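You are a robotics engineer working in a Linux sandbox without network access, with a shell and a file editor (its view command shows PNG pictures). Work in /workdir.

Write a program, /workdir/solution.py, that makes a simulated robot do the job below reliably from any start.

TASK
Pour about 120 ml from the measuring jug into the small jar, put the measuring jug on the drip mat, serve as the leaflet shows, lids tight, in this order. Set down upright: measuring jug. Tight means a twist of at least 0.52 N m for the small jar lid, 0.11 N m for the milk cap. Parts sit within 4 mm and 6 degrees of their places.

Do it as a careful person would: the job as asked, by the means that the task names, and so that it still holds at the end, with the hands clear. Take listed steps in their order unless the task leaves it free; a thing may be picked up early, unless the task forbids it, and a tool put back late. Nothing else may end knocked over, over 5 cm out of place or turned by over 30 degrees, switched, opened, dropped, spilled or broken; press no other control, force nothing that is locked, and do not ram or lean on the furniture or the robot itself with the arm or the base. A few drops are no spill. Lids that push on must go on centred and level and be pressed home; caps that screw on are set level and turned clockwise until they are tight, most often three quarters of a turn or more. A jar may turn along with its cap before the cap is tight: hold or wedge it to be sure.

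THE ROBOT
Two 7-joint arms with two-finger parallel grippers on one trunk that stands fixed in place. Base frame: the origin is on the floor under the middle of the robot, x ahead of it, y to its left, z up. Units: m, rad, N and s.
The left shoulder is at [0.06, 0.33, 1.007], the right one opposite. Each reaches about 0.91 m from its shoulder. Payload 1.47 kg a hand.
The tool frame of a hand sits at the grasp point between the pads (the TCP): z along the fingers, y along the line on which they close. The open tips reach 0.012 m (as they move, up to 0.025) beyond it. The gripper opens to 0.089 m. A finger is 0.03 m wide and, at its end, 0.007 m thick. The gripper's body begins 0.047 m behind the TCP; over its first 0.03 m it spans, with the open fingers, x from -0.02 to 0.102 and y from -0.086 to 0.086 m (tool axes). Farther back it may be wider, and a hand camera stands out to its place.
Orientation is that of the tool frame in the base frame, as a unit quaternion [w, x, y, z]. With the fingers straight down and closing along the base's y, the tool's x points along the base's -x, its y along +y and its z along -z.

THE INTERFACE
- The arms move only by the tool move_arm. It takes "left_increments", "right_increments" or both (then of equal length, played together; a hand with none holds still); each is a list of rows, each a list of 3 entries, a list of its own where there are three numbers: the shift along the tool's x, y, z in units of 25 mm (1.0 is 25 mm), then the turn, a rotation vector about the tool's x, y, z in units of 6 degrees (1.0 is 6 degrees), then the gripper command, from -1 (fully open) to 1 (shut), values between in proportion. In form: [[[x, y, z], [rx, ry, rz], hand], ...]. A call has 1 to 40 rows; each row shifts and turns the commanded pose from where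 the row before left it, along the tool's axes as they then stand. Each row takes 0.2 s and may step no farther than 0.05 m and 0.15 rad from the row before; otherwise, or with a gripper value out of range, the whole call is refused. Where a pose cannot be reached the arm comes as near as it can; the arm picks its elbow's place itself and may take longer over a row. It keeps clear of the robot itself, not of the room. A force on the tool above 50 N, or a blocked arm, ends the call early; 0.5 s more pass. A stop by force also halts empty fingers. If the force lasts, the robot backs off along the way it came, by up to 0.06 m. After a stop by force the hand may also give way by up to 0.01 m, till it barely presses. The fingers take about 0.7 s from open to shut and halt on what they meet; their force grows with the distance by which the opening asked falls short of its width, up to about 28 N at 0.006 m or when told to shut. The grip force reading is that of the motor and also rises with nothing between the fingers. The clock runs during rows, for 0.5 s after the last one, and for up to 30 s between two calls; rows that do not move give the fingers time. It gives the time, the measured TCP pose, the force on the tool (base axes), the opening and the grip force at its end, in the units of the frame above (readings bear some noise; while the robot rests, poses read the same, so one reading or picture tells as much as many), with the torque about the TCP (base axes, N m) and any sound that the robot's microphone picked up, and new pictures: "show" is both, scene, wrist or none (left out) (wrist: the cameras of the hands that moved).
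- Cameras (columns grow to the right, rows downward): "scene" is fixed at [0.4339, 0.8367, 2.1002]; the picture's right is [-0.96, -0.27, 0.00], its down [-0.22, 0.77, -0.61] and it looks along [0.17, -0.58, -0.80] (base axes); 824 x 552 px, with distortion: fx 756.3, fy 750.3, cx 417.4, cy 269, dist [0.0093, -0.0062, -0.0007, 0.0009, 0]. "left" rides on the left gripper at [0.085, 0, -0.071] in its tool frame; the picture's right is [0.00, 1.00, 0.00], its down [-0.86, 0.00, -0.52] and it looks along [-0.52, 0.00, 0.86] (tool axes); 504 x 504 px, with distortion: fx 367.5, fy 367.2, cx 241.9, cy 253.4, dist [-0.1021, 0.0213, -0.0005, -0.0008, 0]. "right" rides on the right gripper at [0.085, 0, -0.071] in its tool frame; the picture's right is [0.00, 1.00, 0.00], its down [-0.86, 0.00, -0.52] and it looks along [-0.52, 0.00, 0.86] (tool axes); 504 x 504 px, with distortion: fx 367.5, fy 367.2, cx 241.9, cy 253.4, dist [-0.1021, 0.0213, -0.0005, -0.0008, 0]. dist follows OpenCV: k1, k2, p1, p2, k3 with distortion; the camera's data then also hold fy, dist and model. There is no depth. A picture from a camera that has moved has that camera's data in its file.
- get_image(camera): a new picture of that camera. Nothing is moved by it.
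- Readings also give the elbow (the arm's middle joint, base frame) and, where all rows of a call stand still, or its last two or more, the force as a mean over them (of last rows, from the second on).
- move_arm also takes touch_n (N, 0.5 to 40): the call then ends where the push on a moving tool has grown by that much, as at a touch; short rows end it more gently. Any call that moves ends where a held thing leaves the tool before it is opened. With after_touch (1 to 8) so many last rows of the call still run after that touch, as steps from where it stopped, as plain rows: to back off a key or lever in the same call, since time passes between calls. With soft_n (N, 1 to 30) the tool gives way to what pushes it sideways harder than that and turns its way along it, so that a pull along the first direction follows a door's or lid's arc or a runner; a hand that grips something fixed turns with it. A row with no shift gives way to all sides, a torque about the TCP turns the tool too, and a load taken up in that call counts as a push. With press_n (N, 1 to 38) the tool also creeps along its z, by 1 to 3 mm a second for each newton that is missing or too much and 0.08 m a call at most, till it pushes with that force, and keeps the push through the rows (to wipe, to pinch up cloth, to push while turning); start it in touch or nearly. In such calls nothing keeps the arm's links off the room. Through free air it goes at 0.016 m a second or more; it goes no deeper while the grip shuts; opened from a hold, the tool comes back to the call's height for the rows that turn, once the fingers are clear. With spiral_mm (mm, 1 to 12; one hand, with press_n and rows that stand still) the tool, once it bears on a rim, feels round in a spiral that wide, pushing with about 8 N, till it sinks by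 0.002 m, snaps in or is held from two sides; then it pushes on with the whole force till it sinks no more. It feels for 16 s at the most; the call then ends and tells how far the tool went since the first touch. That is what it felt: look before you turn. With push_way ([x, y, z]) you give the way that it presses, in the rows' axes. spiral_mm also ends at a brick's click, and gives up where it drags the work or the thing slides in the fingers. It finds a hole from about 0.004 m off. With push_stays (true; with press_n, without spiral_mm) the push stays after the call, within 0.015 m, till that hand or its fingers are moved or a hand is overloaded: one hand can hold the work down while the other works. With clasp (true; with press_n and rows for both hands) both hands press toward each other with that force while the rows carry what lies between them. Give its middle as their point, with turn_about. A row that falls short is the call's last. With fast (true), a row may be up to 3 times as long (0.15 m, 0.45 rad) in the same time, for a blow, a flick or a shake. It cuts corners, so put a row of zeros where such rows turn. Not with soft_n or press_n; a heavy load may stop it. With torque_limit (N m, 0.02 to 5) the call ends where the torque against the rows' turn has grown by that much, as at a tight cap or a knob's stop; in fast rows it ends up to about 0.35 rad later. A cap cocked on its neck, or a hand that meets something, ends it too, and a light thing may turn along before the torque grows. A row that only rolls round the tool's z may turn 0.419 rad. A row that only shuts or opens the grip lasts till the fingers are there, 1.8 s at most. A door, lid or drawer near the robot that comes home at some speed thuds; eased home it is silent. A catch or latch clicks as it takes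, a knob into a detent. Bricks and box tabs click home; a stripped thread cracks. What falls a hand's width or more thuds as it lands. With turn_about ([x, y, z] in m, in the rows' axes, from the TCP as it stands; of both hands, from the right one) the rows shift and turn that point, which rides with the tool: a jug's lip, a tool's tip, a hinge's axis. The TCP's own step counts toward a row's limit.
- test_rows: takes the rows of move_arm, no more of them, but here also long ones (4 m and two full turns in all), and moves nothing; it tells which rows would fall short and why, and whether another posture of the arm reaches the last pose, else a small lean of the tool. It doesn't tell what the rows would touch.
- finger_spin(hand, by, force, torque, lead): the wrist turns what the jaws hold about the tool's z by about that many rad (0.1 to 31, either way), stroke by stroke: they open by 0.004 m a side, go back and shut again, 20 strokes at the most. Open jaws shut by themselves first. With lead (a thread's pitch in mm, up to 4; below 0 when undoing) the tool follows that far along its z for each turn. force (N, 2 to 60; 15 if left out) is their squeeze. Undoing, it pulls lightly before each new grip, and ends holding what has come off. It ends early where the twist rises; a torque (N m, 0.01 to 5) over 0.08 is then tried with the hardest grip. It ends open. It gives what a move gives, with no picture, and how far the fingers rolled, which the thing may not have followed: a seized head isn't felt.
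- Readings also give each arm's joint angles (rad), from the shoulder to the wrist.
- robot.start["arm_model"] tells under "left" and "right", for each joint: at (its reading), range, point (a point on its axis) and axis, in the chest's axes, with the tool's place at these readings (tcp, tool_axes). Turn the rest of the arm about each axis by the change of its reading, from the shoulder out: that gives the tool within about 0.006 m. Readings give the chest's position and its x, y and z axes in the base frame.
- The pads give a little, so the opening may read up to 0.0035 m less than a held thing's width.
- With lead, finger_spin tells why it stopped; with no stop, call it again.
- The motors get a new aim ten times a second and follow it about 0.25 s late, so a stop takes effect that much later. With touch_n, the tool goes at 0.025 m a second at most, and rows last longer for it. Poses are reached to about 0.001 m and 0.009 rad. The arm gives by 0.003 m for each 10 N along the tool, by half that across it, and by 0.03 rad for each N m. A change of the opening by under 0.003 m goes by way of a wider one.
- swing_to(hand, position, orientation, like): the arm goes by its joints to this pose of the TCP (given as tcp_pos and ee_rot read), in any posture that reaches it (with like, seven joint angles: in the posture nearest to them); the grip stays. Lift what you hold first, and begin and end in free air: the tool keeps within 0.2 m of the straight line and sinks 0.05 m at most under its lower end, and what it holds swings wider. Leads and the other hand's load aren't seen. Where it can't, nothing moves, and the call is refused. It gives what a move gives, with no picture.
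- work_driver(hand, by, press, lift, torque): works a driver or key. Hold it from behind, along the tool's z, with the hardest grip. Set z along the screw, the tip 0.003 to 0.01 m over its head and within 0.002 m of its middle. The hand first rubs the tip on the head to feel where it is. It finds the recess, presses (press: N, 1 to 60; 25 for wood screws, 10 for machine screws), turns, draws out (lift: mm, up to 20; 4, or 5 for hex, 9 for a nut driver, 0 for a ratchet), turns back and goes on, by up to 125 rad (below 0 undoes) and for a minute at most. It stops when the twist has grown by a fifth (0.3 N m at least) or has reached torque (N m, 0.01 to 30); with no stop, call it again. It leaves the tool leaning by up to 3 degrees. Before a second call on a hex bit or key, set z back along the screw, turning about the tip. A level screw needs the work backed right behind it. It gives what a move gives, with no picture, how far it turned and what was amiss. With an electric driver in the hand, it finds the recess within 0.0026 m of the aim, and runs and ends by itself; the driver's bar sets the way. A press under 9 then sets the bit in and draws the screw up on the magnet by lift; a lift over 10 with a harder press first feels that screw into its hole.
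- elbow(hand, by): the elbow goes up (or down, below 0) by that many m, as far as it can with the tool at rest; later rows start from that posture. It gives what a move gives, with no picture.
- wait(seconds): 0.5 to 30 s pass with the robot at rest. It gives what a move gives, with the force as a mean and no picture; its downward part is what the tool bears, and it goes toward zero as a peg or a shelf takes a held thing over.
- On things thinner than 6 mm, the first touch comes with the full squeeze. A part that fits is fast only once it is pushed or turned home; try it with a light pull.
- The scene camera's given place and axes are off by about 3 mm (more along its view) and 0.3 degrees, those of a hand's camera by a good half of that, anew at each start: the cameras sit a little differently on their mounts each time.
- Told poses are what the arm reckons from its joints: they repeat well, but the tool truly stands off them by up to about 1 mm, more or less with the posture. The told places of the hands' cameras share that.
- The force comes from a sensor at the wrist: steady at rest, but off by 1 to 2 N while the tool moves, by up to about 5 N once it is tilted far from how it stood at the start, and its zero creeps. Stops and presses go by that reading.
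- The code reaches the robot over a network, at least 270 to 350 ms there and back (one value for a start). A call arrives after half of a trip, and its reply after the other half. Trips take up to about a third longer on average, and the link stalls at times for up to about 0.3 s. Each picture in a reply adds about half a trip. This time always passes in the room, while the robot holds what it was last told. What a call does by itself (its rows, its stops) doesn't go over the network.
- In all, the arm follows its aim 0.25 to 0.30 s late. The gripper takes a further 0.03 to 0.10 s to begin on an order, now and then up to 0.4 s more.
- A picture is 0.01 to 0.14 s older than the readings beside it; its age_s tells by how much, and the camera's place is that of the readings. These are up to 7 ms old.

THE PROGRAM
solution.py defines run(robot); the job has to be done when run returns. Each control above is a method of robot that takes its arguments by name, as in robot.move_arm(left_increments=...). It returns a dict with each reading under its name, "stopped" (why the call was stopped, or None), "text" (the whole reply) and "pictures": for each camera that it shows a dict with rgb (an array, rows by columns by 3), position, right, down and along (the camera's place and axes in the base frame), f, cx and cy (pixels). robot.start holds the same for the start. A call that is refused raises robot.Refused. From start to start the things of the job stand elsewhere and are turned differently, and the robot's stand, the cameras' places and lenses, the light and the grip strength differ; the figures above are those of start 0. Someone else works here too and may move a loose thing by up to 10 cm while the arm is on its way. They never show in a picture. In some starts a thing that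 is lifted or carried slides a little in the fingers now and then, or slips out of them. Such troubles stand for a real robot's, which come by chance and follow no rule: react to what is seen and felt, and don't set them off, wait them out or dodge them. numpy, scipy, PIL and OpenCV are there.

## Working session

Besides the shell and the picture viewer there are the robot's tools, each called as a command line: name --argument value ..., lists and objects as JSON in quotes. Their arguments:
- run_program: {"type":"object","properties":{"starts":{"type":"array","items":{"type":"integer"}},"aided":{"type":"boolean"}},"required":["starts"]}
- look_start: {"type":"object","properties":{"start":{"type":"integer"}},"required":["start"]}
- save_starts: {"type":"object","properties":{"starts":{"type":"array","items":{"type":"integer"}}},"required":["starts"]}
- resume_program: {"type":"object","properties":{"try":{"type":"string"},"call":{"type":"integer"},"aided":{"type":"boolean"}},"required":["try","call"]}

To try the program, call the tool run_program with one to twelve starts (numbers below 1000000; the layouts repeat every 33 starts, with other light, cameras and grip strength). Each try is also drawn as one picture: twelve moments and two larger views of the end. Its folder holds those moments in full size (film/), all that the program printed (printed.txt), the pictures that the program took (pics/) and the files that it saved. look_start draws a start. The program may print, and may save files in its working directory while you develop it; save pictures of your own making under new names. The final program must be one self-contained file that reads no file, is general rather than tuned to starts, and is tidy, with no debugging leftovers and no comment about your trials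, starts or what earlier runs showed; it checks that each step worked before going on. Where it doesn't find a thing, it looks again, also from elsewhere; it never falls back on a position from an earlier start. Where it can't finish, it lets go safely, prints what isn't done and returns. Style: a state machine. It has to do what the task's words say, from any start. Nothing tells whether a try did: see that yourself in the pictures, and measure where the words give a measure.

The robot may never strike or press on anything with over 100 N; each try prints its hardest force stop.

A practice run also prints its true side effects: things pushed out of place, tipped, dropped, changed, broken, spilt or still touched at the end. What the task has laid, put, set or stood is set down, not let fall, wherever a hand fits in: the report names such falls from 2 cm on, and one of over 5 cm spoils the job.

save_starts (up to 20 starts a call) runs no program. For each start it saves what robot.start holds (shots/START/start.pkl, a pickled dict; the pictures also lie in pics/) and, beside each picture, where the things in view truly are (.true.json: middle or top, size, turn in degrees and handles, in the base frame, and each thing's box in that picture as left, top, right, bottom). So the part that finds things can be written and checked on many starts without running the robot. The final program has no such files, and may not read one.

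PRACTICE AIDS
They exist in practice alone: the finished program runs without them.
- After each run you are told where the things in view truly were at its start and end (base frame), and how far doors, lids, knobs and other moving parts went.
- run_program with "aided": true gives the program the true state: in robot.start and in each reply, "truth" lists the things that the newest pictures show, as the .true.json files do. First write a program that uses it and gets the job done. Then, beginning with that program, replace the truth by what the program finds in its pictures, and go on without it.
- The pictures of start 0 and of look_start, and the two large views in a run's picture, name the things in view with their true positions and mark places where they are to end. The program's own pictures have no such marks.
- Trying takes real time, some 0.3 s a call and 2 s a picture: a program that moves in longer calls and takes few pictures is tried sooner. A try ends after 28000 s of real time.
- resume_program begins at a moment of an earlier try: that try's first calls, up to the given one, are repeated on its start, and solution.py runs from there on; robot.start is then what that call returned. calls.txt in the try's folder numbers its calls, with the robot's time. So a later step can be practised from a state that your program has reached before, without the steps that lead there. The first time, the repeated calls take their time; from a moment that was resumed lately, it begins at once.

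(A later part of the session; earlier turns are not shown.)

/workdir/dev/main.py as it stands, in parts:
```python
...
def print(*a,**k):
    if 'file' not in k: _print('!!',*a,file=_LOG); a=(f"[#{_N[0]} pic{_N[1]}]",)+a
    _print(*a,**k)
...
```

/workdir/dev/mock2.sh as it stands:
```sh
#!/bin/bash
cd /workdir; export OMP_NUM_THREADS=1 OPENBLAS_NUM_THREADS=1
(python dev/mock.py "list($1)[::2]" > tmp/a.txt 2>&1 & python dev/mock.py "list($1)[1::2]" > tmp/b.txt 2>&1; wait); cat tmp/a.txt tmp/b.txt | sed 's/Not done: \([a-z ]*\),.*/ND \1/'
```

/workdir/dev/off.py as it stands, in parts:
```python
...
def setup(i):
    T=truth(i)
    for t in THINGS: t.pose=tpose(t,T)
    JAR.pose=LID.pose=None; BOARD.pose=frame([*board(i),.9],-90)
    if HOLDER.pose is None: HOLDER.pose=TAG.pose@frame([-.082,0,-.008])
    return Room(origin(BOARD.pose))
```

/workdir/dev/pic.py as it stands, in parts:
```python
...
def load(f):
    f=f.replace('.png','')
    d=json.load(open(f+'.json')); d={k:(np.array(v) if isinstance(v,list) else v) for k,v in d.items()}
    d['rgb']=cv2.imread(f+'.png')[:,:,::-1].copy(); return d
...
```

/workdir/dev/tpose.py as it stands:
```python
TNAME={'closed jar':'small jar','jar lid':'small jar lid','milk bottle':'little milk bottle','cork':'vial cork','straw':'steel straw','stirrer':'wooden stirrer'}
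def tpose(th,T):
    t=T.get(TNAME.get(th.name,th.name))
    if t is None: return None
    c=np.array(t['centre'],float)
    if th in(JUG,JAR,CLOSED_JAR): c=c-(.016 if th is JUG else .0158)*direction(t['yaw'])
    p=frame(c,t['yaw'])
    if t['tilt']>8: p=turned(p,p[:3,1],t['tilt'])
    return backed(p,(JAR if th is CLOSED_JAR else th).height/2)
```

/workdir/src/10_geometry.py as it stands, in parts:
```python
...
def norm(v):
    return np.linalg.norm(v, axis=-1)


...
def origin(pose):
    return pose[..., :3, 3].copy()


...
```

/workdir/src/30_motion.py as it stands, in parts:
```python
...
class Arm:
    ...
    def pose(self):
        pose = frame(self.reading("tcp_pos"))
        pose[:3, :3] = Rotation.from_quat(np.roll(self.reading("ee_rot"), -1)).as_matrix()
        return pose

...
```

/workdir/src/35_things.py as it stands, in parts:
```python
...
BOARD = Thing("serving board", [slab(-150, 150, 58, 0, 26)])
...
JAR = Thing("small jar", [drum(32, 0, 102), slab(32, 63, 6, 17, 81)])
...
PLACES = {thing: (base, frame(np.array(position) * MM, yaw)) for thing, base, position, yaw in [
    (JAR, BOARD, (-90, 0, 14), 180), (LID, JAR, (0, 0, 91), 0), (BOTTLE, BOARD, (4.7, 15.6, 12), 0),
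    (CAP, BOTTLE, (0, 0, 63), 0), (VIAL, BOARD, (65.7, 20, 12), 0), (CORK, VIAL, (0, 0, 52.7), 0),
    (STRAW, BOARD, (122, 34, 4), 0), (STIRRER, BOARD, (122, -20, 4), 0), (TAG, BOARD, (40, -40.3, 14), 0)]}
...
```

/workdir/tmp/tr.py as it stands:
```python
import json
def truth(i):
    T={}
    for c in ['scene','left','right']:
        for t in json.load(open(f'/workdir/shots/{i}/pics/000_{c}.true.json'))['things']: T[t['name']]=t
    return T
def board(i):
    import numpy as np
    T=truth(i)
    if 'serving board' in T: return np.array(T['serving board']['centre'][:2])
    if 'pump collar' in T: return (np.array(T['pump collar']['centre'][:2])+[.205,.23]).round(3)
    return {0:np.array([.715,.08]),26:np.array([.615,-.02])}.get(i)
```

```bash
cd /workdir; (dev/mock2.sh "range(33)" > tmp/mock_all.txt 2>&1 &) ; grep -h "INHAND" runs/012*/log.txt | cut -c1-200; for r in runs/012*; do echo $r; grep -n "wind" $r/log.txt | grep -v travel | cut -c1-220 | head -12; done | head -50
```

```text
   INHAND closed jar l0.68 n1603 moved[-1.5  0.9  0.7] [0.5 0.7 0.9] err(0.3,0.3,-1.4) yaw0.9 lean0.8/0 was(-0.6,1.0,-1.1) yaw-0.0 lean0.2/0
   INHAND jar lid l0.83 n712 moved[ 0.9  0.1 -1.6] [0.  0.3 0. ] err(0.6,1.2,-1.0) lean0.1/0 was(0.3,0.3,-2.6) lean0.3/0
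   INHAND measuring jug l0.63 n1384 moved[ 0.1 -0.8  0.6] [ 0.1 -0.3  0.2] err(1.0,-0.9,0.2) yaw-0.7 lean0.5/0 was(-0.2,-1.2,0.5) yaw-0.9 lean0.2/0
   INHAND measuring jug l0.56 n1396 moved[-0.7 -1.1 -0.7] [-0.5 -0.5  0.2] err(0.1,1.0,0.7) yaw0.0 lean0.6/0 was(0.8,1.2,0.9) yaw-0.1 lean0.2/0
   INHAND small jar l0.53 n1911 moved[ 0.4 -0.2  0.8] [-0.4  0.6  1. ] err(-0.0,1.0,-0.3) yaw1.2 lean0.9/1 was(0.0,0.7,0.5) yaw0.1 lean0.2/1
   INHAND small jar l0.57 n1926 moved[ 0.6 -0.6 -0.1] [-0.4  0.   0.3] err(0.1,0.8,-0.7) yaw1.4 lean0.5/0 was(-0.4,1.0,-0.8) yaw1.1 lean0.2/0
   INHAND jar lid l0.76 n720 moved[ 0.5  0.  -0.2] [-0.6  0.1  0. ] err(0.6,-0.9,-0.4) lean0.9/1 was(0.5,-0.6,-0.7) lean0.3/1
   INHAND jar lid l0.77 n719 moved[-0.2  0.   0.1] [ 0.1 -0.1 -0. ] err(0.7,-0.6,-0.8) lean0.2/0 was(0.7,-0.7,-0.7) lean0.2/0
   INHAND closed jar l0.70 n1138 moved[-0.8  1.2  0.2] [0.7 0.1 0. ] err(0.0,-0.2,-0.6) yaw1.0 lean0.7/0 was(-0.8,-0.4,-0.4) yaw1.0 lean0.2/0
   INHAND jar lid l0.86 n729 moved[ 0.7  0.1 -1.3] [ 0.  -0.4  0. ] err(-0.3,-0.4,0.2) lean0.4/0 was(0.3,-0.9,-1.1) lean0.0/0
   INHAND measuring jug l0.35 n1577 moved[0.7 0.1 0.7] [-0.7  0.5 -1.9] err(-1.6,1.0,0.5) yaw-3.6 lean1.1/2 was(-2.3,2.7,0.1) yaw-1.7 lean0.3/2
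   INHAND measuring jug l0.62 n1315 moved[-8.8 -0.1 -1.8] [-0.2 -4.9 -0.2] err(0.6,-0.1,-2.3) yaw-0.1 lean4.9/4 was(3.4,-0.0,2.2) yaw0.1 lean0.0/4
   INHAND measuring jug l0.63 n1345 moved[-4.4  0.3 -0.4] [ 0.1 -2.3 -0. ] err(0.3,-0.4,0.1) yaw-0.1 lean2.1/1 was(1.2,0.0,3.0) yaw-0.0 lean0.2/1
   INHAND small jar l0.60 n1937 moved[ 0.3 -1.   0.6] [-0.8 -0.1 -0.6] err(1.6,0.3,-0.4) yaw-0.8 lean0.8/0 was(1.6,1.1,0.2) yaw-0.2 lean0.2/0
   INHAND small jar l0.59 n1935 moved[-0.2 -0.   0.1] [-0.1 -0.1  0.1] err(1.5,1.6,-0.6) yaw-0.8 lean0.2/1 was(1.4,1.5,-0.4) yaw-0.9 lean0.1/1
   INHAND jar lid l0.80 n667 moved[-0.6  0.1 -0.4] [0.4 0.3 0. ] err(-0.4,-1.1,-0.4) lean0.4/0 was(-0.7,-1.4,-0.8) lean0.0/0
   INHAND jar lid l0.84 n668 moved[ 0.2  0.  -0.2] [-0.1  0.1 -0. ] err(-1.0,-1.1,0.5) lean0.1/0 was(-0.8,-1.0,0.3) lean0.2/0
   INHAND closed jar l0.60 n1456 moved[-1.4  0.   0.5] [ 0.8 -0.2 -0.8] err(0.8,-0.4,-1.1) yaw-1.8 lean0.9/0 was(0.1,-0.3,-1.0) yaw-1.0 lean0.2/0
   INHAND jar lid l0.80 n708 moved[-0.1  0.1 -1. ] [-0.2  1.   0. ] err(-0.5,-0.2,-1.9) lean1.3/1 was(-0.6,-0.3,-2.9) lean0.3/1
   INHAND measuring jug l0.14 n1395 moved[-1.3 -0.3  0.1] [-0.2 -0.5  0.3] err(-3.8,-7.8,6.6) yaw7.1 lean0.5/9 was(-3.7,-8.1,7.7) yaw6.8 lean0.2/9
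   INHAND measuring jug l0.19 n1408 moved[-0.6 -0.4  0.9] [-0.1 -0.3  0.3] err(-7.8,4.6,6.9) yaw7.8 lean0.5/9 was(-7.8,5.3,7.9) yaw7.6 lean0.2/9
   INHAND small jar l0.55 n1767 moved[-0.6 -0.2  0.4] [ 0.1 -0.1  1.5] err(-0.4,0.4,-1.2) yaw0.7 lean0.2/0 was(-1.2,0.5,-0.8) yaw-0.8 lean0.2/0
   INHAND small jar l0.53 n1763 moved[ 0.1 -0.2 -0. ] [0.  0.1 0.5] err(-0.4,0.3,-0.9) yaw1.2 lean0.1/0 was(-0.3,0.3,-0.9) yaw0.7 lean0.1/0
   INHAND jar lid l0.70 n674 moved[-0.2  0.   0.1] [ 0.4 -0.7 -0. ] err(-0.9,-1.3,-1.5) lean0.9/0 was(-0.9,-1.4,-1.5) lean0.3/0
   INHAND jar lid l0.71 n674 moved[ 0.1  0.1 -0. ] [-0.   0.1  0. ] err(-1.0,-1.6,-1.3) lean0.4/1 was(-0.9,-1.5,-1.3) lean0.2/1
   INHAND closed jar l0.67 n1639 moved[-1.6 -0.1  1.4] [ 1.   0.2 -1.3] err(0.7,-0.9,-0.7) yaw-1.2 lean1.1/0 was(0.5,0.2,-0.3) yaw0.1 lean0.1/0
   INHAND jar lid l0.88 n702 moved[ 0.  -0.1 -1.4] [-0.3  0.3 -0. ] err(-0.1,1.0,-1.4) lean0.4/0 was(-0.1,0.9,-2.8) lean0.2/0
   INHAND measuring jug l0.12 n1555 moved[-1.3 -1.3 -1.9] [-1.2  0.1  0.3] err(-30.7,-48.1,0.2) yaw2.3 lean1.0/1 was(-30.0,-49.3,-0.0) yaw2.0 lean0.2/1
   INHAND closed jar l0.63 n1430 moved[-1.4  1.6  0.9] [-0.7 -0.2  1.2] err(-1.4,-0.1,-2.2) yaw1.4 lean0.6/0 was(0.1,0.0,-1.2) yaw0.1 lean0.1/0
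   INHAND closed jar l0.65 n1173 moved[-0.3 -0.  -0.5] [ 0.4 -0.2 -0.7] err(-0.4,0.3,-0.6) yaw-0.7 lean0.6/0 was(-0.5,0.3,-1.1) yaw-0.0 lean0.2/0
runs/012_start10
266:#212 412.2 l wind/come_to_twist/settle n0 [0.6152,0.2699,1.0644] [0.0,0.3,0.5] [-0.03,0.0,0.01] 0.078 0.0 y44.9  
267:PIC 43 left fit_lid/wind/come_to_twist 
269:#214 413.8 l wind/come_to_twist/move n1 [0.6151,0.2707,1.0571] [0.0,0.0,0.5] [0.01,0.0,0.02] 0.078 0.0 y44.9  
270:#215 416.1 l wind/grip/reach_in n7 touch_n=7 [0.615,0.2706,1.025] [-0.3,0.4,0.1] [-0.02,-0.01,0.01] 0.078 0.0 y45.3  
272:#217 426.8 l fit_lid/wind/turn n25 press_n=12 torque_limit=0.12 [0.6158,0.271,1.0224] [-0.2,-0.9,1.2] [0.0,0.02,0.02] 0.064 27.2 y-152.3 the torque grew by the amount asked; the commanded pose is n 
273:#218 428.1 l wind/grip/grip n1 [0.6167,0.2711,1.0223] [0.1,0.0,0.6] [0.02,0.03,0.01] 0.0776 0.1 y-152.3  
274:#219 434.0 l wind/grip/turn n25 [0.6137,0.2702,1.0224] [0.1,0.1,0.3] [0.0,0.02,0.01] 0.0776 0.0 y45.0  
275:#220 435.1 l wind/grip/reach_in n1 touch_n=7 [0.6154,0.2704,1.024] [0.0,0.0,0.2] [0.02,0.01,0.01] 0.0776 0.1 y44.9  
277:#222 438.6 l fit_lid/wind/turn n25 press_n=12 torque_limit=0.12 [0.6156,0.2695,1.0248] [-0.5,-0.1,0.7] [-0.04,0.04,0.0] 0.0636 27.7 y31.1 the torque grew by the amount asked; the commanded pose is n 
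278:#223 439.9 l wind/grip/grip n1 [0.6168,0.2699,1.0245] [0.3,0.1,0.3] [-0.01,0.05,0.02] 0.0776 0.2 y31.1  
279:#224 441.1 l wind/grip/turn n2 [0.6165,0.2703,1.0245] [0.2,0.0,0.1] [0.01,0.03,0.01] 0.0776 0.1 y44.7  
280:#225 442.2 l wind/grip/reach_in n1 touch_n=7 [0.6153,0.2711,1.0241] [0.0,0.1,0.2] [0.0,0.0,0.02] 0.0776 0.1 y45.1  
runs/012_start2
280:#220 424.0 l wind/come_to_twist/settle n0 [0.6138,0.118,1.0654] [-0.9,-0.2,-0.2] [0.03,-0.12,0.01] 0.078 0.0 y14.9  
281:PIC 48 left fit_lid/wind/come_to_twist 
283:#222 425.5 l wind/come_to_twist/move n1 [0.6156,0.1175,1.0569] [-1.0,-0.3,0.0] [0.03,-0.15,-0.01] 0.078 0.1 y14.8  
284:#223 427.6 l wind/grip/reach_in n6 touch_n=7 [0.6156,0.1176,1.0274] [-1.0,-0.2,-0.1] [0.01,-0.15,0.02] 0.078 0.0 y15.4  
286:#225 439.0 l fit_lid/wind/turn n25 press_n=12 torque_limit=0.12 [0.6152,0.1178,1.0223] [-1.9,0.2,-0.2] [0.04,-0.09,0.0] 0.0636 26.7 y178.1 the torque grew by the amount asked; the commanded pose is n 
287:#226 440.2 l wind/grip/grip n1 [0.6159,0.1181,1.0225] [-0.8,-0.3,-0.2] [0.04,-0.11,0.01] 0.0784 0.0 y178.1  
288:#227 446.1 l wind/grip/turn n25 [0.6151,0.1174,1.0233] [-0.7,0.1,-0.2] [-0.02,-0.1,-0.01] 0.0784 0.1 y15.2  
289:#228 447.1 l wind/grip/reach_in n1 touch_n=7 [0.6157,0.1168,1.0244] [-0.9,-0.1,0.0] [0.01,-0.12,0.01] 0.0784 0.1 y14.9  
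291:#230 450.1 l fit_lid/wind/turn n25 press_n=12 torque_limit=0.12 [0.616,0.1181,1.0247] [-3.0,-0.5,0.9] [0.05,-0.01,-0.03] 0.0628 27.9 y6.4 the torque grew by the amount asked; the commanded pose is n 
292:#231 451.6 l wind/grip/grip n1 [0.6163,0.1188,1.0241] [-0.7,-0.1,-0.1] [0.0,-0.11,0.0] 0.078 0.0 y6.5  
293:#232 452.8 l wind/grip/turn n2 [0.6161,0.1185,1.0239] [-0.7,-0.3,-0.3] [0.04,-0.11,0.01] 0.078 0.0 y15.1  
294:#233 453.9 l wind/grip/reach_in n1 touch_n=7 [0.6157,0.1182,1.0252] [-0.9,-0.5,-0.2] [0.07,-0.14,0.01] 0.078 0.0 y15.1  
runs/012_start22
329:#263 549.5 l wind/come_to_twist/settle n0 [0.6142,0.2688,1.0638] [0.4,-0.1,-0.5] [0.04,0.05,0.0] 0.078 0.2 y29.7  
330:PIC 54 left fit_lid/wind/come_to_twist 
332:#265 551.0 l wind/come_to_twist/move n1 [0.6158,0.2693,1.0563] [0.3,0.1,-0.2] [-0.01,0.03,0.02] 0.078 0.1 y30.4  
333:#266 553.2 l wind/grip/reach_in n7 touch_n=7 [0.6149,0.27,1.0249] [0.2,0.0,-0.7] [0.0,0.02,0.0] 0.078 0.1 y29.9  
335:#268 564.7 l fit_lid/wind/turn n25 press_n=12 torque_limit=0.12 [0.6158,0.2691,1.0223] [-0.3,-0.8,0.0] [-0.02,0.04,0.0] 0.0631 27.5 y-162.4 the torque grew by the amount asked; the commanded pose is n 
336:#269 566.0 l wind/grip/grip n1 [0.6164,0.2696,1.0226] [0.3,0.0,-0.5] [0.01,0.04,0.0] 0.078 0.1 y-162.4  
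337:#270 571.8 l wind/grip/turn n25 [0.6147,0.269,1.0226] [0.2,-0.2,-0.7] [0.04,0.03,0.01] 0.078 0.1 y30.1  
338:#271 572.8 l wind/grip/reach_in n1 touch_n=7 [0.6148,0.2693,1.0233] [0.3,0.1,-0.5] [-0.01,0.04,0.0] 0.078 0.0 y29.9  
340:#273 576.0 l fit_lid/wind/turn n25 press_n=12 torque_limit=0.12 [0.6154,0.2697,1.0233] [0.1,-1.1,-0.6] [-0.06,0.03,0.01] 0.064 27.6 y17.9 the torque grew by the amount asked; the commanded pose is n 
341:#274 577.4 l wind/grip/grip n1 [0.6158,0.2698,1.0234] [0.1,-0.1,-0.4] [0.02,0.01,0.01] 0.078 0.0 y17.9  
342:#275 578.7 l wind/grip/turn n2 [0.6154,0.2702,1.0234] [0.3,-0.1,-0.8] [0.04,0.04,0.01] 0.078 0.1 y29.9  
343:#276 579.9 l wind/grip/reach_in n1 touch_n=7 [0.6162,0.2694,1.0238] [0.2,0.2,-1.1] [-0.02,0.03,0.01] 0.078 0.0 y30.2  
runs/012_start4
runs/012_start5
runs/012_start6
```

```bash
cd /workdir; grep -n "take_jug\|pour\|TRACK meas\|INHAND meas\|!!" runs/012_start22/log.txt | head -30 | cut -c1-200; n=$(grep -n "INHAND measuring" runs/012_start22/log.txt | head -1 | cut -d: -f1); sed -n "$((n-22)),$((n+2))p" runs/012_start22/log.txt | cut -c1-210
```

```text
58:!! stage_jar: the right hand was stopped: stopped in row 5 (right hand): the held thing left the tool; the commanded pose is now the measured one
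184:PIC 29 left take_jug/pick/close_on 
185:   TRACK measuring jug l0.52 c0.76 n1209 moved[-0.6 -1.4 -0.5] err(-0.8,-1.4,-0.2) yaw0.4 lean0.0/0
194:#159 354.5 r pour/grip n1 [0.4576,-0.2034,1.028] [1.3,-0.7,0.6] [0.06,0.11,0.07] 0.0888 0.0 y-60.0  
195:#160 355.8 l pour/look_in_hand/settle n0 [0.2399,-0.1004,1.0231] [0.0,0.4,-2.1] [-0.02,0.07,-0.02] 0.01 27.5 y-15.6  
196:PIC 30 left pour/look_in_hand 
197:   INHAND measuring jug l0.14 n1395 moved[-1.3 -0.3  0.1] [-0.2 -0.5  0.3] err(-3.8,-7.8,6.6) yaw7.1 lean0.5/9 was(-3.7,-8.1,7.7) yaw6.8 lean0.2/9
198:PIC 31 right pour 
201:#163 361.0 l pour/move n14 [0.2783,-0.0997,1.0962] [0.0,0.2,-1.9] [0.01,0.03,0.01] 0.01 27.9 y-9.6  
202:#164 363.0 l pour/move n6 [0.2865,-0.1003,1.0996] [0.2,0.1,-1.8] [0.01,0.04,0.01] 0.01 27.9 y-9.5  
203:#165 364.9 l pour/read_level n0 [0.2862,-0.1002,1.0994] [0.2,0.1,-1.7] [0.01,0.04,0.0] 0.01 27.6 y-9.5  
204:PIC 32 right pour/read_level 
206:#167 367.4 l pour/move n6 [0.2943,-0.1004,1.105] [0.2,0.2,-1.7] [0.02,0.02,-0.02] 0.01 28.0 y-9.8  
207:#168 369.2 l pour/read_level n0 [0.2941,-0.1005,1.1049] [0.2,0.0,-1.6] [0.02,0.02,0.0] 0.01 27.5 y-9.8  
208:PIC 33 right pour/read_level 
210:#170 371.7 l pour/move n6 [0.3,-0.0996,1.1084] [0.1,0.0,-1.9] [0.02,0.02,0.0] 0.01 27.9 y-9.8  
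211:#171 373.5 l pour/read_level n0 [0.2997,-0.0996,1.1083] [0.2,-0.1,-1.8] [0.03,0.03,0.01] 0.01 28.1 y-9.8  
212:PIC 34 right pour/read_level 
214:#173 376.0 l pour/move n6 [0.3079,-0.1001,1.1133] [0.1,0.1,-1.3] [0.01,-0.01,0.0] 0.01 27.9 y-9.9  
215:#174 380.8 l pour/read_level n0 [0.3077,-0.1003,1.1135] [0.0,0.1,-1.2] [0.02,-0.03,0.01] 0.01 28.4 y-9.9  
216:PIC 35 right pour/read_level 
218:#176 383.6 l pour/move n7 [0.3157,-0.1005,1.1178] [0.3,0.3,-1.2] [-0.03,0.02,0.02] 0.01 28.0 y-10.1  
219:#177 388.4 l pour/read_level n0 [0.3156,-0.1005,1.1178] [0.1,0.1,-1.0] [-0.01,-0.02,0.02] 0.01 28.2 y-10.1  
220:PIC 36 right pour/read_level 
222:#179 390.7 l pour/move n5 [0.3215,-0.0993,1.1196] [0.3,-0.1,-0.9] [0.03,0.01,0.0] 0.01 27.7 y-10.1  
223:#180 395.5 l pour/read_level n0 [0.3213,-0.0993,1.1197] [0.2,-0.1,-0.8] [0.03,0.0,0.0] 0.01 28.1 y-10.1  
224:PIC 37 right pour/read_level 
226:#182 397.2 l pour/move n2 [0.3234,-0.1004,1.1218] [0.1,0.0,-0.7] [0.0,-0.02,0.01] 0.01 27.7 y-10.2  
227:#183 402.0 l pour/read_level n0 [0.3232,-0.1003,1.1219] [0.3,0.0,-0.5] [0.01,-0.01,0.0] 0.01 28.0 y-10.2  
228:PIC 38 right pour/read_level 
#142 318.1 l lay_lid_aside/set_down/lower n9 touch_n=4 [0.3718,0.4895,0.9278] [0.2,0.2,-0.2] [-0.03,0.02,0.01] 0.0636 27.9 y100.0 the force on the tool changed by as much as was asked; the c 
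#143 320.2 l set_down/release/grip n1 [0.3719,0.4895,0.9278] [0.1,0.1,-0.1] [-0.02,0.01,0.01] 0.0775 0.0 y100.0  
#144 322.4 l release/withdraw/move n7 [0.3713,0.4887,0.9883] [-0.1,0.3,-0.2] [-0.04,-0.02,0.0] 0.0775 0.1 y100.0  
#145 323.8 l set_down/release/settle n0 [0.3713,0.4887,0.988] [-0.1,0.3,-0.2] [-0.04,-0.02,0.01] 0.0775 0.0 y100.0  
PIC 28 left lay_lid_aside/set_down/release 
   TRACK jar lid l0.71 c0.87 n598 moved[ 0.1 -0.  -0.5] err(-0.0,-0.2,-0.5) lean0.1/0
#147 328.4 l pick/travel/travel n0 [0.5375,0.2548,1.1605] [-0.1,0.1,-0.4] [-0.03,-0.04,0.01] 0.0775 0.1 y1.2  
#148 330.6 l pick/travel/travel n0 [0.7149,0.1985,1.0211] [0.0,0.1,-0.4] [-0.04,-0.03,0.03] 0.0775 0.0 y-49.1  
#149 332.1 l pick/close_on/grip n1 [0.7149,0.1988,1.0209] [0.1,0.4,-0.2] [-0.06,-0.03,0.01] 0.0276 0.0 y-49.0  
PIC 29 left take_jug/pick/close_on 
   TRACK measuring jug l0.52 c0.76 n1209 moved[-0.6 -1.4 -0.5] err(-0.8,-1.4,-0.2) yaw0.4 lean0.0/0
#151 334.0 l pick/close_on/move n1 [0.7218,0.1891,1.0108] [0.0,0.3,-0.2] [-0.03,-0.04,0.01] 0.0276 0.1 y-49.8  
#152 337.0 l pick/close_on/reach_in n10 touch_n=7 [0.7443,0.1617,0.9828] [0.0,0.4,-0.3] [-0.05,-0.03,0.01] 0.0276 0.1 y-49.7  
#153 338.4 l close_on/squeeze/grip n1 [0.7439,0.1611,0.9833] [0.1,0.3,-0.2] [-0.01,-0.06,0.0] 0.0103 27.7 y-49.8  
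#154 340.2 l lift/withdraw/move n5 [0.7436,0.1613,1.0276] [-0.1,0.4,-2.3] [0.01,0.04,0.01] 0.0103 27.7 y-49.5  
#155 343.5 l go/travel/travel n0 [0.7045,0.2093,1.2142] [0.1,0.2,-2.0] [0.04,0.08,0.01] 0.01 27.8 y-50.0  
#156 347.4 l go/travel/travel n0 [0.2333,-0.1446,1.1554] [0.0,0.3,-1.9] [-0.01,0.08,0.0] 0.01 28.1 y-14.8  
#157 348.9 l go/travel/travel n0 [0.2397,-0.1005,1.0227] [-0.4,0.2,-1.7] [0.02,0.09,0.03] 0.01 27.3 y-15.6  
#158 353.1 r go/travel/travel n0 [0.4575,-0.2029,1.028] [1.6,-0.3,0.5] [0.02,0.16,0.11] 0.0415 0.0 y-60.0  
#159 354.5 r pour/grip n1 [0.4576,-0.2034,1.028] [1.3,-0.7,0.6] [0.06,0.11,0.07] 0.0888 0.0 y-60.0  
#160 355.8 l pour/look_in_hand/settle n0 [0.2399,-0.1004,1.0231] [0.0,0.4,-2.1] [-0.02,0.07,-0.02] 0.01 27.5 y-15.6  
PIC 30 left pour/look_in_hand 
   INHAND measuring jug l0.14 n1395 moved[-1.3 -0.3  0.1] [-0.2 -0.5  0.3] err(-3.8,-7.8,6.6) yaw7.1 lean0.5/9 was(-3.7,-8.1,7.7) yaw6.8 lean0.2/9
PIC 31 right pour 
   TRACK small jar l0.46 c0.49 n1295 moved[-0.7  0.3 -0.5] err(-0.7,-0.4,-0.8) yaw-0.9 lean0.0/0
```

```bash
cd /workdir; cat tmp/hold.py; cat dev/off.py; python - <<'E'
exec(open('/workdir/dev/off.py').read())
for i in range(33):
    setup(i); j=origin(BOARD.pose@PLACES[JAR][1]); print(i,origin(BOARD.pose)[:2].round(3),round(norm(j[:2]-(.06,-.33)),3),round(norm(j[:2]-(.06,.33)),3),end=' | ')
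E
cat tmp/a.txt tmp/b.txt
```

```text
exec(open('/workdir/dev/off.py').read())
class Eyes:
    def __init__(s,*a): pass
for i in eval(sys.argv[1]):
    room=setup(i); J=Job(Rb(i)); J.room=room
    for a in J.arms: a.readings[a.name+'_joint angles']=J.rests[a]
    CLOSED_JAR.pose=BOARD.pose@PLACES[JAR][1]; JUG.pose=MAT.pose@frame(.004*Z,120-yaw_of(MAT.pose)); t0=time.process_time()
    P=J.hold_plans(CLOSED_JAR.pose,-1,ALL_ROUND)
    print(i,origin(CLOSED_JAR.pose)[:2],[(p.arm.name[0],p.yaw,JAR_BY_HANDLE.index(p.grasp),round(float(p.cost),1)) for p in P[:3]],f'cpu{time.process_time()-t0:.1f}')
    if not P:
        place=origin(CLOSED_JAR.pose); options=list(itertools.product(JAR_BY_HANDLE,ALL_ROUND)); tools=[frame(place,y)@g.tool for g,y in options]
        for a in J.arms:
            print('  hold',a.name,[(JAR_BY_HANDLE.index(options[p.index][0]),options[p.index][1],round(float(p.cost),1)) for p in a.rate([[backed(t,APPROACH),t] for t in tools],hand_balls([.041,.011]),room.blocks(CLOSED_JAR))][:14])
            print('  twist',[(TWISTS[LID].index(p.grasp),p.sweep,round(yaw_of(p.stroke[0])),round(float(p.cost),1)) for p in J.twist_plans(a,LID,place+.098*Z,-1,None)][:5])
# offline helpers: exec src, set poses from truth
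import sys,glob,pickle,time
sys.path.insert(0,'/workdir/tmp')
from tr import truth,board
for _f in sorted(glob.glob('/workdir/src/[0-9]*.py')): exec(compile(open(_f).read(),_f,'exec'))
exec(open('/workdir/dev/tpose.py').read())
np.set_printoptions(precision=3,suppress=True,linewidth=170)
class Rb:
    class Refused(Exception): pass
    def __init__(s,i): s.start=pickle.load(open(f'/workdir/shots/{i}/start.pkl','rb'))
def setup(i):
    T=truth(i)
    for t in THINGS: t.pose=tpose(t,T)
    JAR.pose=LID.pose=None; BOARD.pose=frame([*board(i),.9],-90)
    if HOLDER.pose is None: HOLDER.pose=TAG.pose@frame([-.082,0,-.008])
    return Room(origin(BOARD.pose))
0 [0.715 0.08 ] 0.824 0.674 | 1 [0.565 0.18 ] 0.784 0.509 | 2 [0.615 0.03 ] 0.715 0.593 | 3 [0.715 0.18 ] 0.888 0.658 | 4 [0.615 0.08 ] 0.747 0.578 | 5 [0.615 0.13 ] 0.781 0.566 | 6 [0.665 0.18 ] 0.852 0.608 | 7 [0.615 0.08 ] 0.747 0.578 | 8 [0.715 0.18 ] 0.888 0.658 | 9 [0.665 0.03 ] 0.754 0.64 | 10 [0.615 0.18 ] 0.817 0.558 | 11 [0.565 0.18 ] 0.784 0.509 | 12 [0.615 0.08 ] 0.747 0.578 | 13 [0.615 0.23 ] 0.855 0.555 | 14 [0.715 0.18 ] 0.888 0.658 | 15 [0.615 0.13 ] 0.781 0.566 | 16 [0.665 0.03 ] 0.754 0.64 | 17 [0.565 0.33 ] 0.904 0.513 | 18 [0.615 0.03 ] 0.715 0.593 | 19 [0.615 0.23 ] 0.855 0.555 | 20 [0.565 0.18 ] 0.784 0.509 | 21 [0.665 0.23 ] 0.888 0.605 | 22 [0.615 0.18 ] 0.817 0.558 | 23 [0.665 0.23 ] 0.888 0.605 | 24 [0.665 0.13 ] 0.818 0.615 | 25 [0.615 0.23 ] 0.855 0.555 | 26 [ 0.615 -0.02 ] 0.684 0.613 | 27 [0.615 0.08 ] 0.747 0.578 | 28 [0.715 0.13 ] 0.855 0.664 | 29 [0.665 0.03 ] 0.754 0.64 | 30 [0.665 0.18 ] 0.852 0.608 | 31 [0.665 0.23 ] 0.888 0.605 | 32 [0.615 0.18 ] 0.817 0.558 | 0 681s cpu25 rt4/59 big2 fail0 jar:r90/2 [r70h] jug:l40/5 jar:l75/2 lid:l80/4 [l-120@20] [l120@20] [l-30@45h] [l-120@20] bottle:l120/2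 cap:l110/5 [r-30@30] vial:r60/2 cork:l60/4 straw:r60/2 stirrer:r60/1 tag:l75/6
```

```bash
cd /workdir; for r in runs/012*; do echo $r; grep "open_jar/turn\|open_jar n\|open_jar/grip/squeeze\|grip/squeeze/grip" $r/log.txt | head -8 | cut -c1-150; done; for r in runs/0*; do echo -n "$r "; grep -h "squeeze/grip" $r/log.txt 2>/dev/null | awk '{a[$3]+=$10;n[$3]++} END{for(k in a) printf "%s %.1f ",k,a[k]/n[k]}'; echo; done | grep " [lr] "
```

```text
runs/012_start10
#66 129.7 l grip/squeeze/grip n1 [0.4138,-0.1215,1.0099] [-0.5,0.3,2.6] [-0.01,0.03,0.0] 0.0632 27.8 y-60.4  
#67 134.2 l open_jar/turn n18 [0.4152,-0.1212,1.0097] [1.6,2.3,1.1] [-0.02,0.0,-0.07] 0.0628 26.3 y9.9  
#71 141.8 l grip/squeeze/grip n1 [0.4139,-0.1217,1.0196] [-0.2,0.2,0.4] [-0.04,0.0,0.0] 0.0632 28.4 y-59.9  
#72 144.4 l open_jar/turn n9 [0.4142,-0.1209,1.0204] [-0.2,0.7,0.4] [-0.02,-0.02,-0.02] 0.0632 27.3 y9.9  
#76 151.5 l grip/squeeze/grip n1 [0.4135,-0.1222,1.0222] [1.7,1.0,3.0] [0.02,-0.09,-0.01] 0.0636 27.6 y-60.0  
#77 154.3 l open_jar/turn n9 [0.4142,-0.1215,1.0231] [-0.3,3.2,3.5] [0.03,-0.01,-0.07] 0.0636 27.5 y9.8  
#78 156.2 l open_jar n7 touch_n=4 [0.4141,-0.122,1.0242] [0.2,0.6,-1.0] [0.04,0.01,-0.03] 0.0628 26.5 y9.8 the force on the tool changed by as much as
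#82 163.3 l grip/squeeze/grip n1 [0.4135,-0.1222,1.0219] [0.0,0.0,0.6] [0.02,0.01,0.0] 0.0636 27.6 y-60.1  
runs/012_start2
#54 105.4 l grip/squeeze/grip n1 [0.3737,0.0481,1.0095] [-0.2,-0.4,0.1] [0.06,-0.01,-0.01] 0.0632 28.1 y60.0  
#55 109.8 l open_jar/turn n18 [0.3731,0.0485,1.0092] [-3.5,0.8,1.2] [0.32,0.06,-0.06] 0.0628 27.3 y129.7  
#59 117.4 l grip/squeeze/grip n1 [0.3737,0.0487,1.0191] [0.5,-1.8,0.1] [0.01,-0.09,0.01] 0.0628 27.7 y59.8  
#60 120.0 l open_jar/turn n9 [0.3732,0.048,1.02] [0.2,-1.3,0.2] [0.07,-0.02,-0.03] 0.0628 27.4 y129.9  
#64 126.9 l grip/squeeze/grip n1 [0.374,0.048,1.0206] [0.4,-0.2,0.2] [0.04,-0.11,0.01] 0.0632 27.7 y60.1  
#65 129.5 l open_jar/turn n9 [0.3734,0.0477,1.0212] [-0.7,-0.4,0.0] [0.06,-0.08,-0.04] 0.0632 28.6 y130.1  
#66 131.0 l open_jar n7 touch_n=4 [0.3733,0.048,1.0216] [-0.3,-0.4,-1.5] [0.06,-0.06,-0.02] 0.0632 27.5 y129.9 the force on the tool changed by as muc
#70 138.0 l grip/squeeze/grip n1 [0.3738,0.0483,1.0219] [-0.3,-0.5,-0.1] [0.06,-0.08,0.01] 0.0636 27.9 y60.3  
runs/012_start22
#70 147.3 r grip/squeeze/grip n1 [0.4109,-0.1204,1.0123] [0.0,0.1,-0.3] [0.01,0.0,-0.01] 0.0631 27.8 y149.6  
#111 254.9 l grip/squeeze/grip n1 [0.4086,-0.1208,1.0091] [0.0,0.0,0.1] [-0.02,-0.01,0.01] 0.0631 27.6 y-45.0  
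#112 259.3 l open_jar/turn n18 [0.4088,-0.1205,1.01] [-1.1,3.0,3.1] [0.05,0.0,-0.06] 0.0631 28.5 y25.0  
#116 267.5 l grip/squeeze/grip n1 [0.4085,-0.1202,1.0196] [0.1,-0.1,-0.2] [0.0,0.02,0.01] 0.0628 27.8 y-44.8  
#117 270.2 l open_jar/turn n9 [0.4087,-0.1204,1.0205] [-0.5,1.4,0.1] [-0.03,-0.02,-0.01] 0.0628 28.0 y25.2  
#121 277.6 l grip/squeeze/grip n1 [0.4089,-0.1205,1.0193] [-0.7,0.1,-0.2] [-0.05,-0.01,0.04] 0.0631 27.7 y-45.0  
#122 280.3 l open_jar/turn n9 [0.4084,-0.1197,1.0206] [-0.8,0.2,0.0] [0.02,-0.02,-0.06] 0.0631 28.1 y25.1  
#123 281.6 l open_jar n7 touch_n=4 [0.4085,-0.1197,1.0211] [-0.1,0.2,-2.2] [-0.02,0.08,-0.01] 0.0631 27.7 y25.1 the force on the tool changed by as mu
runs/012_start4
#116 264.6 l grip/squeeze/grip n1 [0.3721,0.0319,1.0088] [-0.1,-0.4,0.0] [0.05,-0.03,-0.02] 0.0633 23.6 y-30.0  
#117 269.0 l open_jar/turn n18 [0.3724,0.0319,1.01] [-0.9,1.3,3.1] [0.02,-0.02,-0.07] 0.0633 24.1 y40.1  
#121 276.3 l grip/squeeze/grip n1 [0.3721,0.0319,1.0198] [0.4,0.3,-0.1] [-0.03,0.0,-0.02] 0.0626 23.3 y-29.8  
#122 279.0 l open_jar/turn n9 [0.3724,0.0324,1.0209] [-1.0,1.6,0.7] [0.06,-0.04,-0.04] 0.0626 23.9 y40.2  
#126 285.9 l grip/squeeze/grip n1 [0.3719,0.0321,1.0206] [-0.1,-0.1,0.0] [0.01,-0.03,-0.01] 0.0633 23.6 y-29.9  
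#127 288.6 l open_jar/turn n9 [0.3721,0.0321,1.0218] [-0.1,0.7,-0.1] [0.01,-0.03,-0.03] 0.0633 24.0 y40.3  
#128 290.2 l open_jar n7 touch_n=4 [0.3719,0.0323,1.0223] [-0.3,0.1,-1.2] [-0.03,0.02,-0.02] 0.0633 23.1 y40.2 the force on the tool changed by as muc
#132 297.1 l grip/squeeze/grip n1 [0.3727,0.0318,1.0216] [-0.2,-0.1,0.3] [0.01,-0.01,-0.02] 0.0637 24.4 y-30.0  
runs/012_start5
runs/012_start6
runs/012_start10 l 27.8 r 27.6 
runs/012_start2 l 27.7 r 28.1 
runs/012_start22 l 27.7 r 27.9 
runs/012_start4 l 23.7 r 23.9 
runs/012_start5 r 27.9 
runs/012_start6 r 28.5 
```

```bash
cd /workdir; grep -il "sound\|click\|thud" runs/*/log.txt runs/*/calls.txt runs/*/printed.txt; grep -ih "sound\|click\|thud" runs/*/log.txt runs/*/calls.txt | cut -c1-300 | head; ls runs/; ls runs/008*/; grep -n "cork" runs/008*/log.txt | cut -c1-250 | head -20; cat tmp/a.txt tmp/b.txt
```

```text
runs/008_start25/log.txt
runs/012_start6/log.txt
113.5 l go/travel/travel n0 [0.3767,0.1594,0.9695] [2.8,0.0,5.5] [-0.53,0.01,0.2] 0.0592 y60.5  {'heard': 'thud'}
#71 153.3 r go/travel/travel n0 [0.3205,-0.1116,1.1878] [-0.5,0.1,0.0] [-0.01,-0.07,0.0] 0.0412 0.0 y-179.9  {'heard': 'thud'} heard: thud
003_start0
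004_start11
005_start0
005_start3
006_start10
006_start11
006_start15
006_start44
006_start7
007_start11
007_start15
007_start23
007_start44
007_start48
007_start81
008_start15
008_start25
009_start25
010_start25
011_start34
011_start35
011_start36
011_start37
011_start38
011_start39
011_start40
011_start47
011_start52
011_start55
011_start60
011_start61
012_start10
012_start2
012_start22
012_start4
012_start5
012_start6
runs/008_start15/:
calls.txt
film
film.png
log.txt
pics
printed.txt
solution.py
truth001.json
truth002.json
truth003.json
truth004.json
truth005.json
truth006.json
truth007.json
truth008.json
truth009.json
truth010.json
truth011.json
truth012.json
truth013.json
truth014.json
truth015.json
truth016.json
truth017.json
truth018.json
truth019.json
truth020.json
truth021.json
truth022.json
truth023.json
truth024.json
truth025.json
truth026.json
truth027.json
truth028.json
truth029.json
truth030.json
truth031.json
truth032.json
truth033.json
truth034.json
truth035.json
truth036.json
truth037.json
truth038.json
truth039.json

runs/008_start25/:
calls.txt
film
film.png
log.txt
pics
printed.txt
solution.py
truth001.json
truth002.json
truth003.json
truth004.json
truth005.json
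truth006.json
truth007.json
truth008.json
truth009.json
truth010.json
truth011.json
truth012.json
truth013.json
runs/008_start15/log.txt:156:   TRUE vial cork ([0.397, 0.112, 0.91], -26.0, 0)  
runs/008_start15/log.txt:163:   TRUE vial cork ([0.635, 0.058, 1.021], -44.0, 0)  
runs/008_start15/log.txt:172:   TRUE vial cork ([0.634, 0.058, 0.975], -44.0, 0)  
runs/008_start15/log.txt:186:   TRUE vial cork ([0.634, 0.06, 0.975], -44.0, 0)  
0 681s cpu25 rt4/59 big2 fail0 jar:r90/2 [r70h] jug:l40/5 jar:l75/2 lid:l80/4 [l-120@20] [l120@20] [l-30@45h] [l-120@20] bottle:l120/2 cap:l110/5 [r-30@30] vial:r60/2 cork:l60/4 straw:r60/2 stirrer:r60/1 tag:l75/6
2 668s cpu38 rt4/58 big0 fail0 jar:r90/1 [l70h] jug:l25/5 jug:r50/3 jar:l90/2 lid:l80/4 [l-200] [l200] [l-70h] [l-200] bottle:r75/1 cap:l80/4 [l-120] vial:r75/2 cork:r75/2 straw:r75/1 stirrer:r75/1 tag:r90/2
4 643s cpu33 rt3/53 big0 fail0 jar:r120/2 [r-200] [l70h] jug:l40/5 jar:l90/2 lid:l80/4 [l-200] [l200] [l-70h] [l-200] bottle:l90/1 cap:l80/4 [l-120] vial:r75/1 cork:r75/2 straw:r75/1 stirrer:r75/1 tag:r90/3
```

```bash
cd /workdir; sed -n 163,188p runs/008_start15/log.txt | cut -c1-220; python - <<'E'
import json,glob
T=json.load(open(glob.glob('/workdir/shots/15/pics/*scene*.true.json')[0]))
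T=T if isinstance(T,list) else T.get('things',T)
for t in T:
    if any(w in t['name'] for w in('cork','vial','leaf')): print(t)
E
ls tmp/*.png | head -30
```

```text
   TRUE vial cork ([0.635, 0.058, 1.021], -44.0, 0)  
   belief [0.6343 0.0581 1.02  ]
   TRUE syrup vial ([0.634, 0.058, 0.943], -179.0, 0)  
227.0 r place/insert/move n4 [0.63,0.0538,1.0125] [0.4,-0.1,0.0] [0.0,0.05,0.02] 0.0241 y46.1  
228.1 r place/insert/move n1 [0.6299,0.0542,1.013] [-0.1,0.0,0.2] [0.02,-0.02,-0.02] 0.0241 y46.2  
230.6 r place/insert/lower n7 touch_n=4.0 [0.6308,0.0547,0.9972] [0.3,0.1,-0.2] [0.02,-0.04,0.0] 0.0241 y46.2 stopped in row 7 (right hand): the force on the tool changed by as much as was asked; the  {'heard': 'snap'}
231.9 r small2/release/grip n1 [0.6305,0.0544,0.9984] [-0.2,0.0,-0.5] [0.02,-0.04,0.0] 0.0374 y46.2  
233.7 r small2/release/move n5 [0.6198,0.0439,1.0562] [0.0,-0.2,0.0] [0.02,-0.01,0.0] 0.0374 y46.2  
PIC 29 right
   TRUE vial cork ([0.634, 0.058, 0.975], -44.0, 0)  
   TRUE syrup vial ([0.634, 0.058, 0.943], -179.0, 0)  
235.6 r _run_code/small2/grip n1 [0.6191,0.0433,1.056] [0.1,0.0,-0.1] [0.0,0.01,0.01] 0.0 y46.2  
236.9 r _run_code/small2/move n2 [0.6197,0.0429,1.0202] [0.0,0.0,0.2] [0.0,-0.01,0.0] 0.0 y46.2  
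238.8 r _run_code/small2/lower n5 touch_n=4.0 [0.6193,0.0434,1.0072] [-0.1,-0.1,1.5] [0.01,0.01,-0.01] 0.0 y46.2  
240.6 r _run_module_as_main/_run_code/small2 n5 press_n=8 [0.6206,0.0446,1.0075] [-1.7,-1.6,7.3] [0.04,-0.05,-0.01] 0.0 y46.3  
242.5 r _run_module_as_main/_run_code/small2 n5 press_n=12 [0.622,0.0458,1.0077] [-2.4,-1.9,11.2] [0.01,-0.05,-0.01] 0.0 y46.2  
244.3 r _run_module_as_main/_run_code/small2 n5 press_n=16 [0.622,0.0464,1.0075] [-3.8,-3.1,14.5] [0.08,-0.07,-0.02] 0.0 y46.2  
246.2 r _run_module_as_main/_run_code/small2 n5 press_n=20 [0.6232,0.047,1.0076] [-5.4,-3.6,18.9] [0.08,-0.07,-0.02] 0.0 y46.2  
248.0 r _run_module_as_main/_run_code/small2 n5 press_n=25 [0.6238,0.0477,1.0078] [-5.9,-4.5,23.9] [0.1,-0.06,-0.01] 0.0 y46.3  
249.9 r _run_module_as_main/_run_code/small2 n5 press_n=30 [0.6257,0.0488,1.0082] [-5.5,-4.9,29.0] [0.12,-0.12,-0.02] 0.0 y46.2  
251.7 r _run_module_as_main/_run_code/small2 n5 press_n=36 [0.6281,0.0505,1.0085] [-4.5,-5.6,34.6] [0.27,-0.16,0.01] 0.0 y46.3  
253.5 r _run_code/small2/move n4 [0.6278,0.0509,1.0351] [0.0,0.0,-0.3] [0.01,-0.01,-0.01] 0.0 y46.2  
PIC 30 right
   TRUE vial cork ([0.634, 0.06, 0.975], -44.0, 0)  
   TRUE syrup vial ([0.634, 0.06, 0.943], -180.0, 0)  
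258.2 r pick/travel/travel n0 [0.4961,-0.0261,1.1164] [0.3,0.1,0.5] [-0.03,0.05,0.02] 0.0 y88.8  
{'name': 'syrup vial', 'centre': [0.408, 0.199, 0.931], 'size': [0.028, 0.028, 0.062], 'yaw': -154.0, 'tilt': 0, 'foot_top_z': [0.9, 0.962], 'box': [445, 384, 462, 411]}
{'name': 'vial cork', 'centre': [0.397, 0.112, 0.91], 'size': [0.024, 0.024, 0.021], 'yaw': -26.0, 'tilt': 0, 'foot_top_z': [0.9, 0.921], 'box': [471, 357, 484, 371]}
tmp/a.png
tmp/m.png
tmp/m0.png
tmp/m1.png
tmp/m2.png
tmp/m3.png
tmp/m4.png
tmp/m5.png
```

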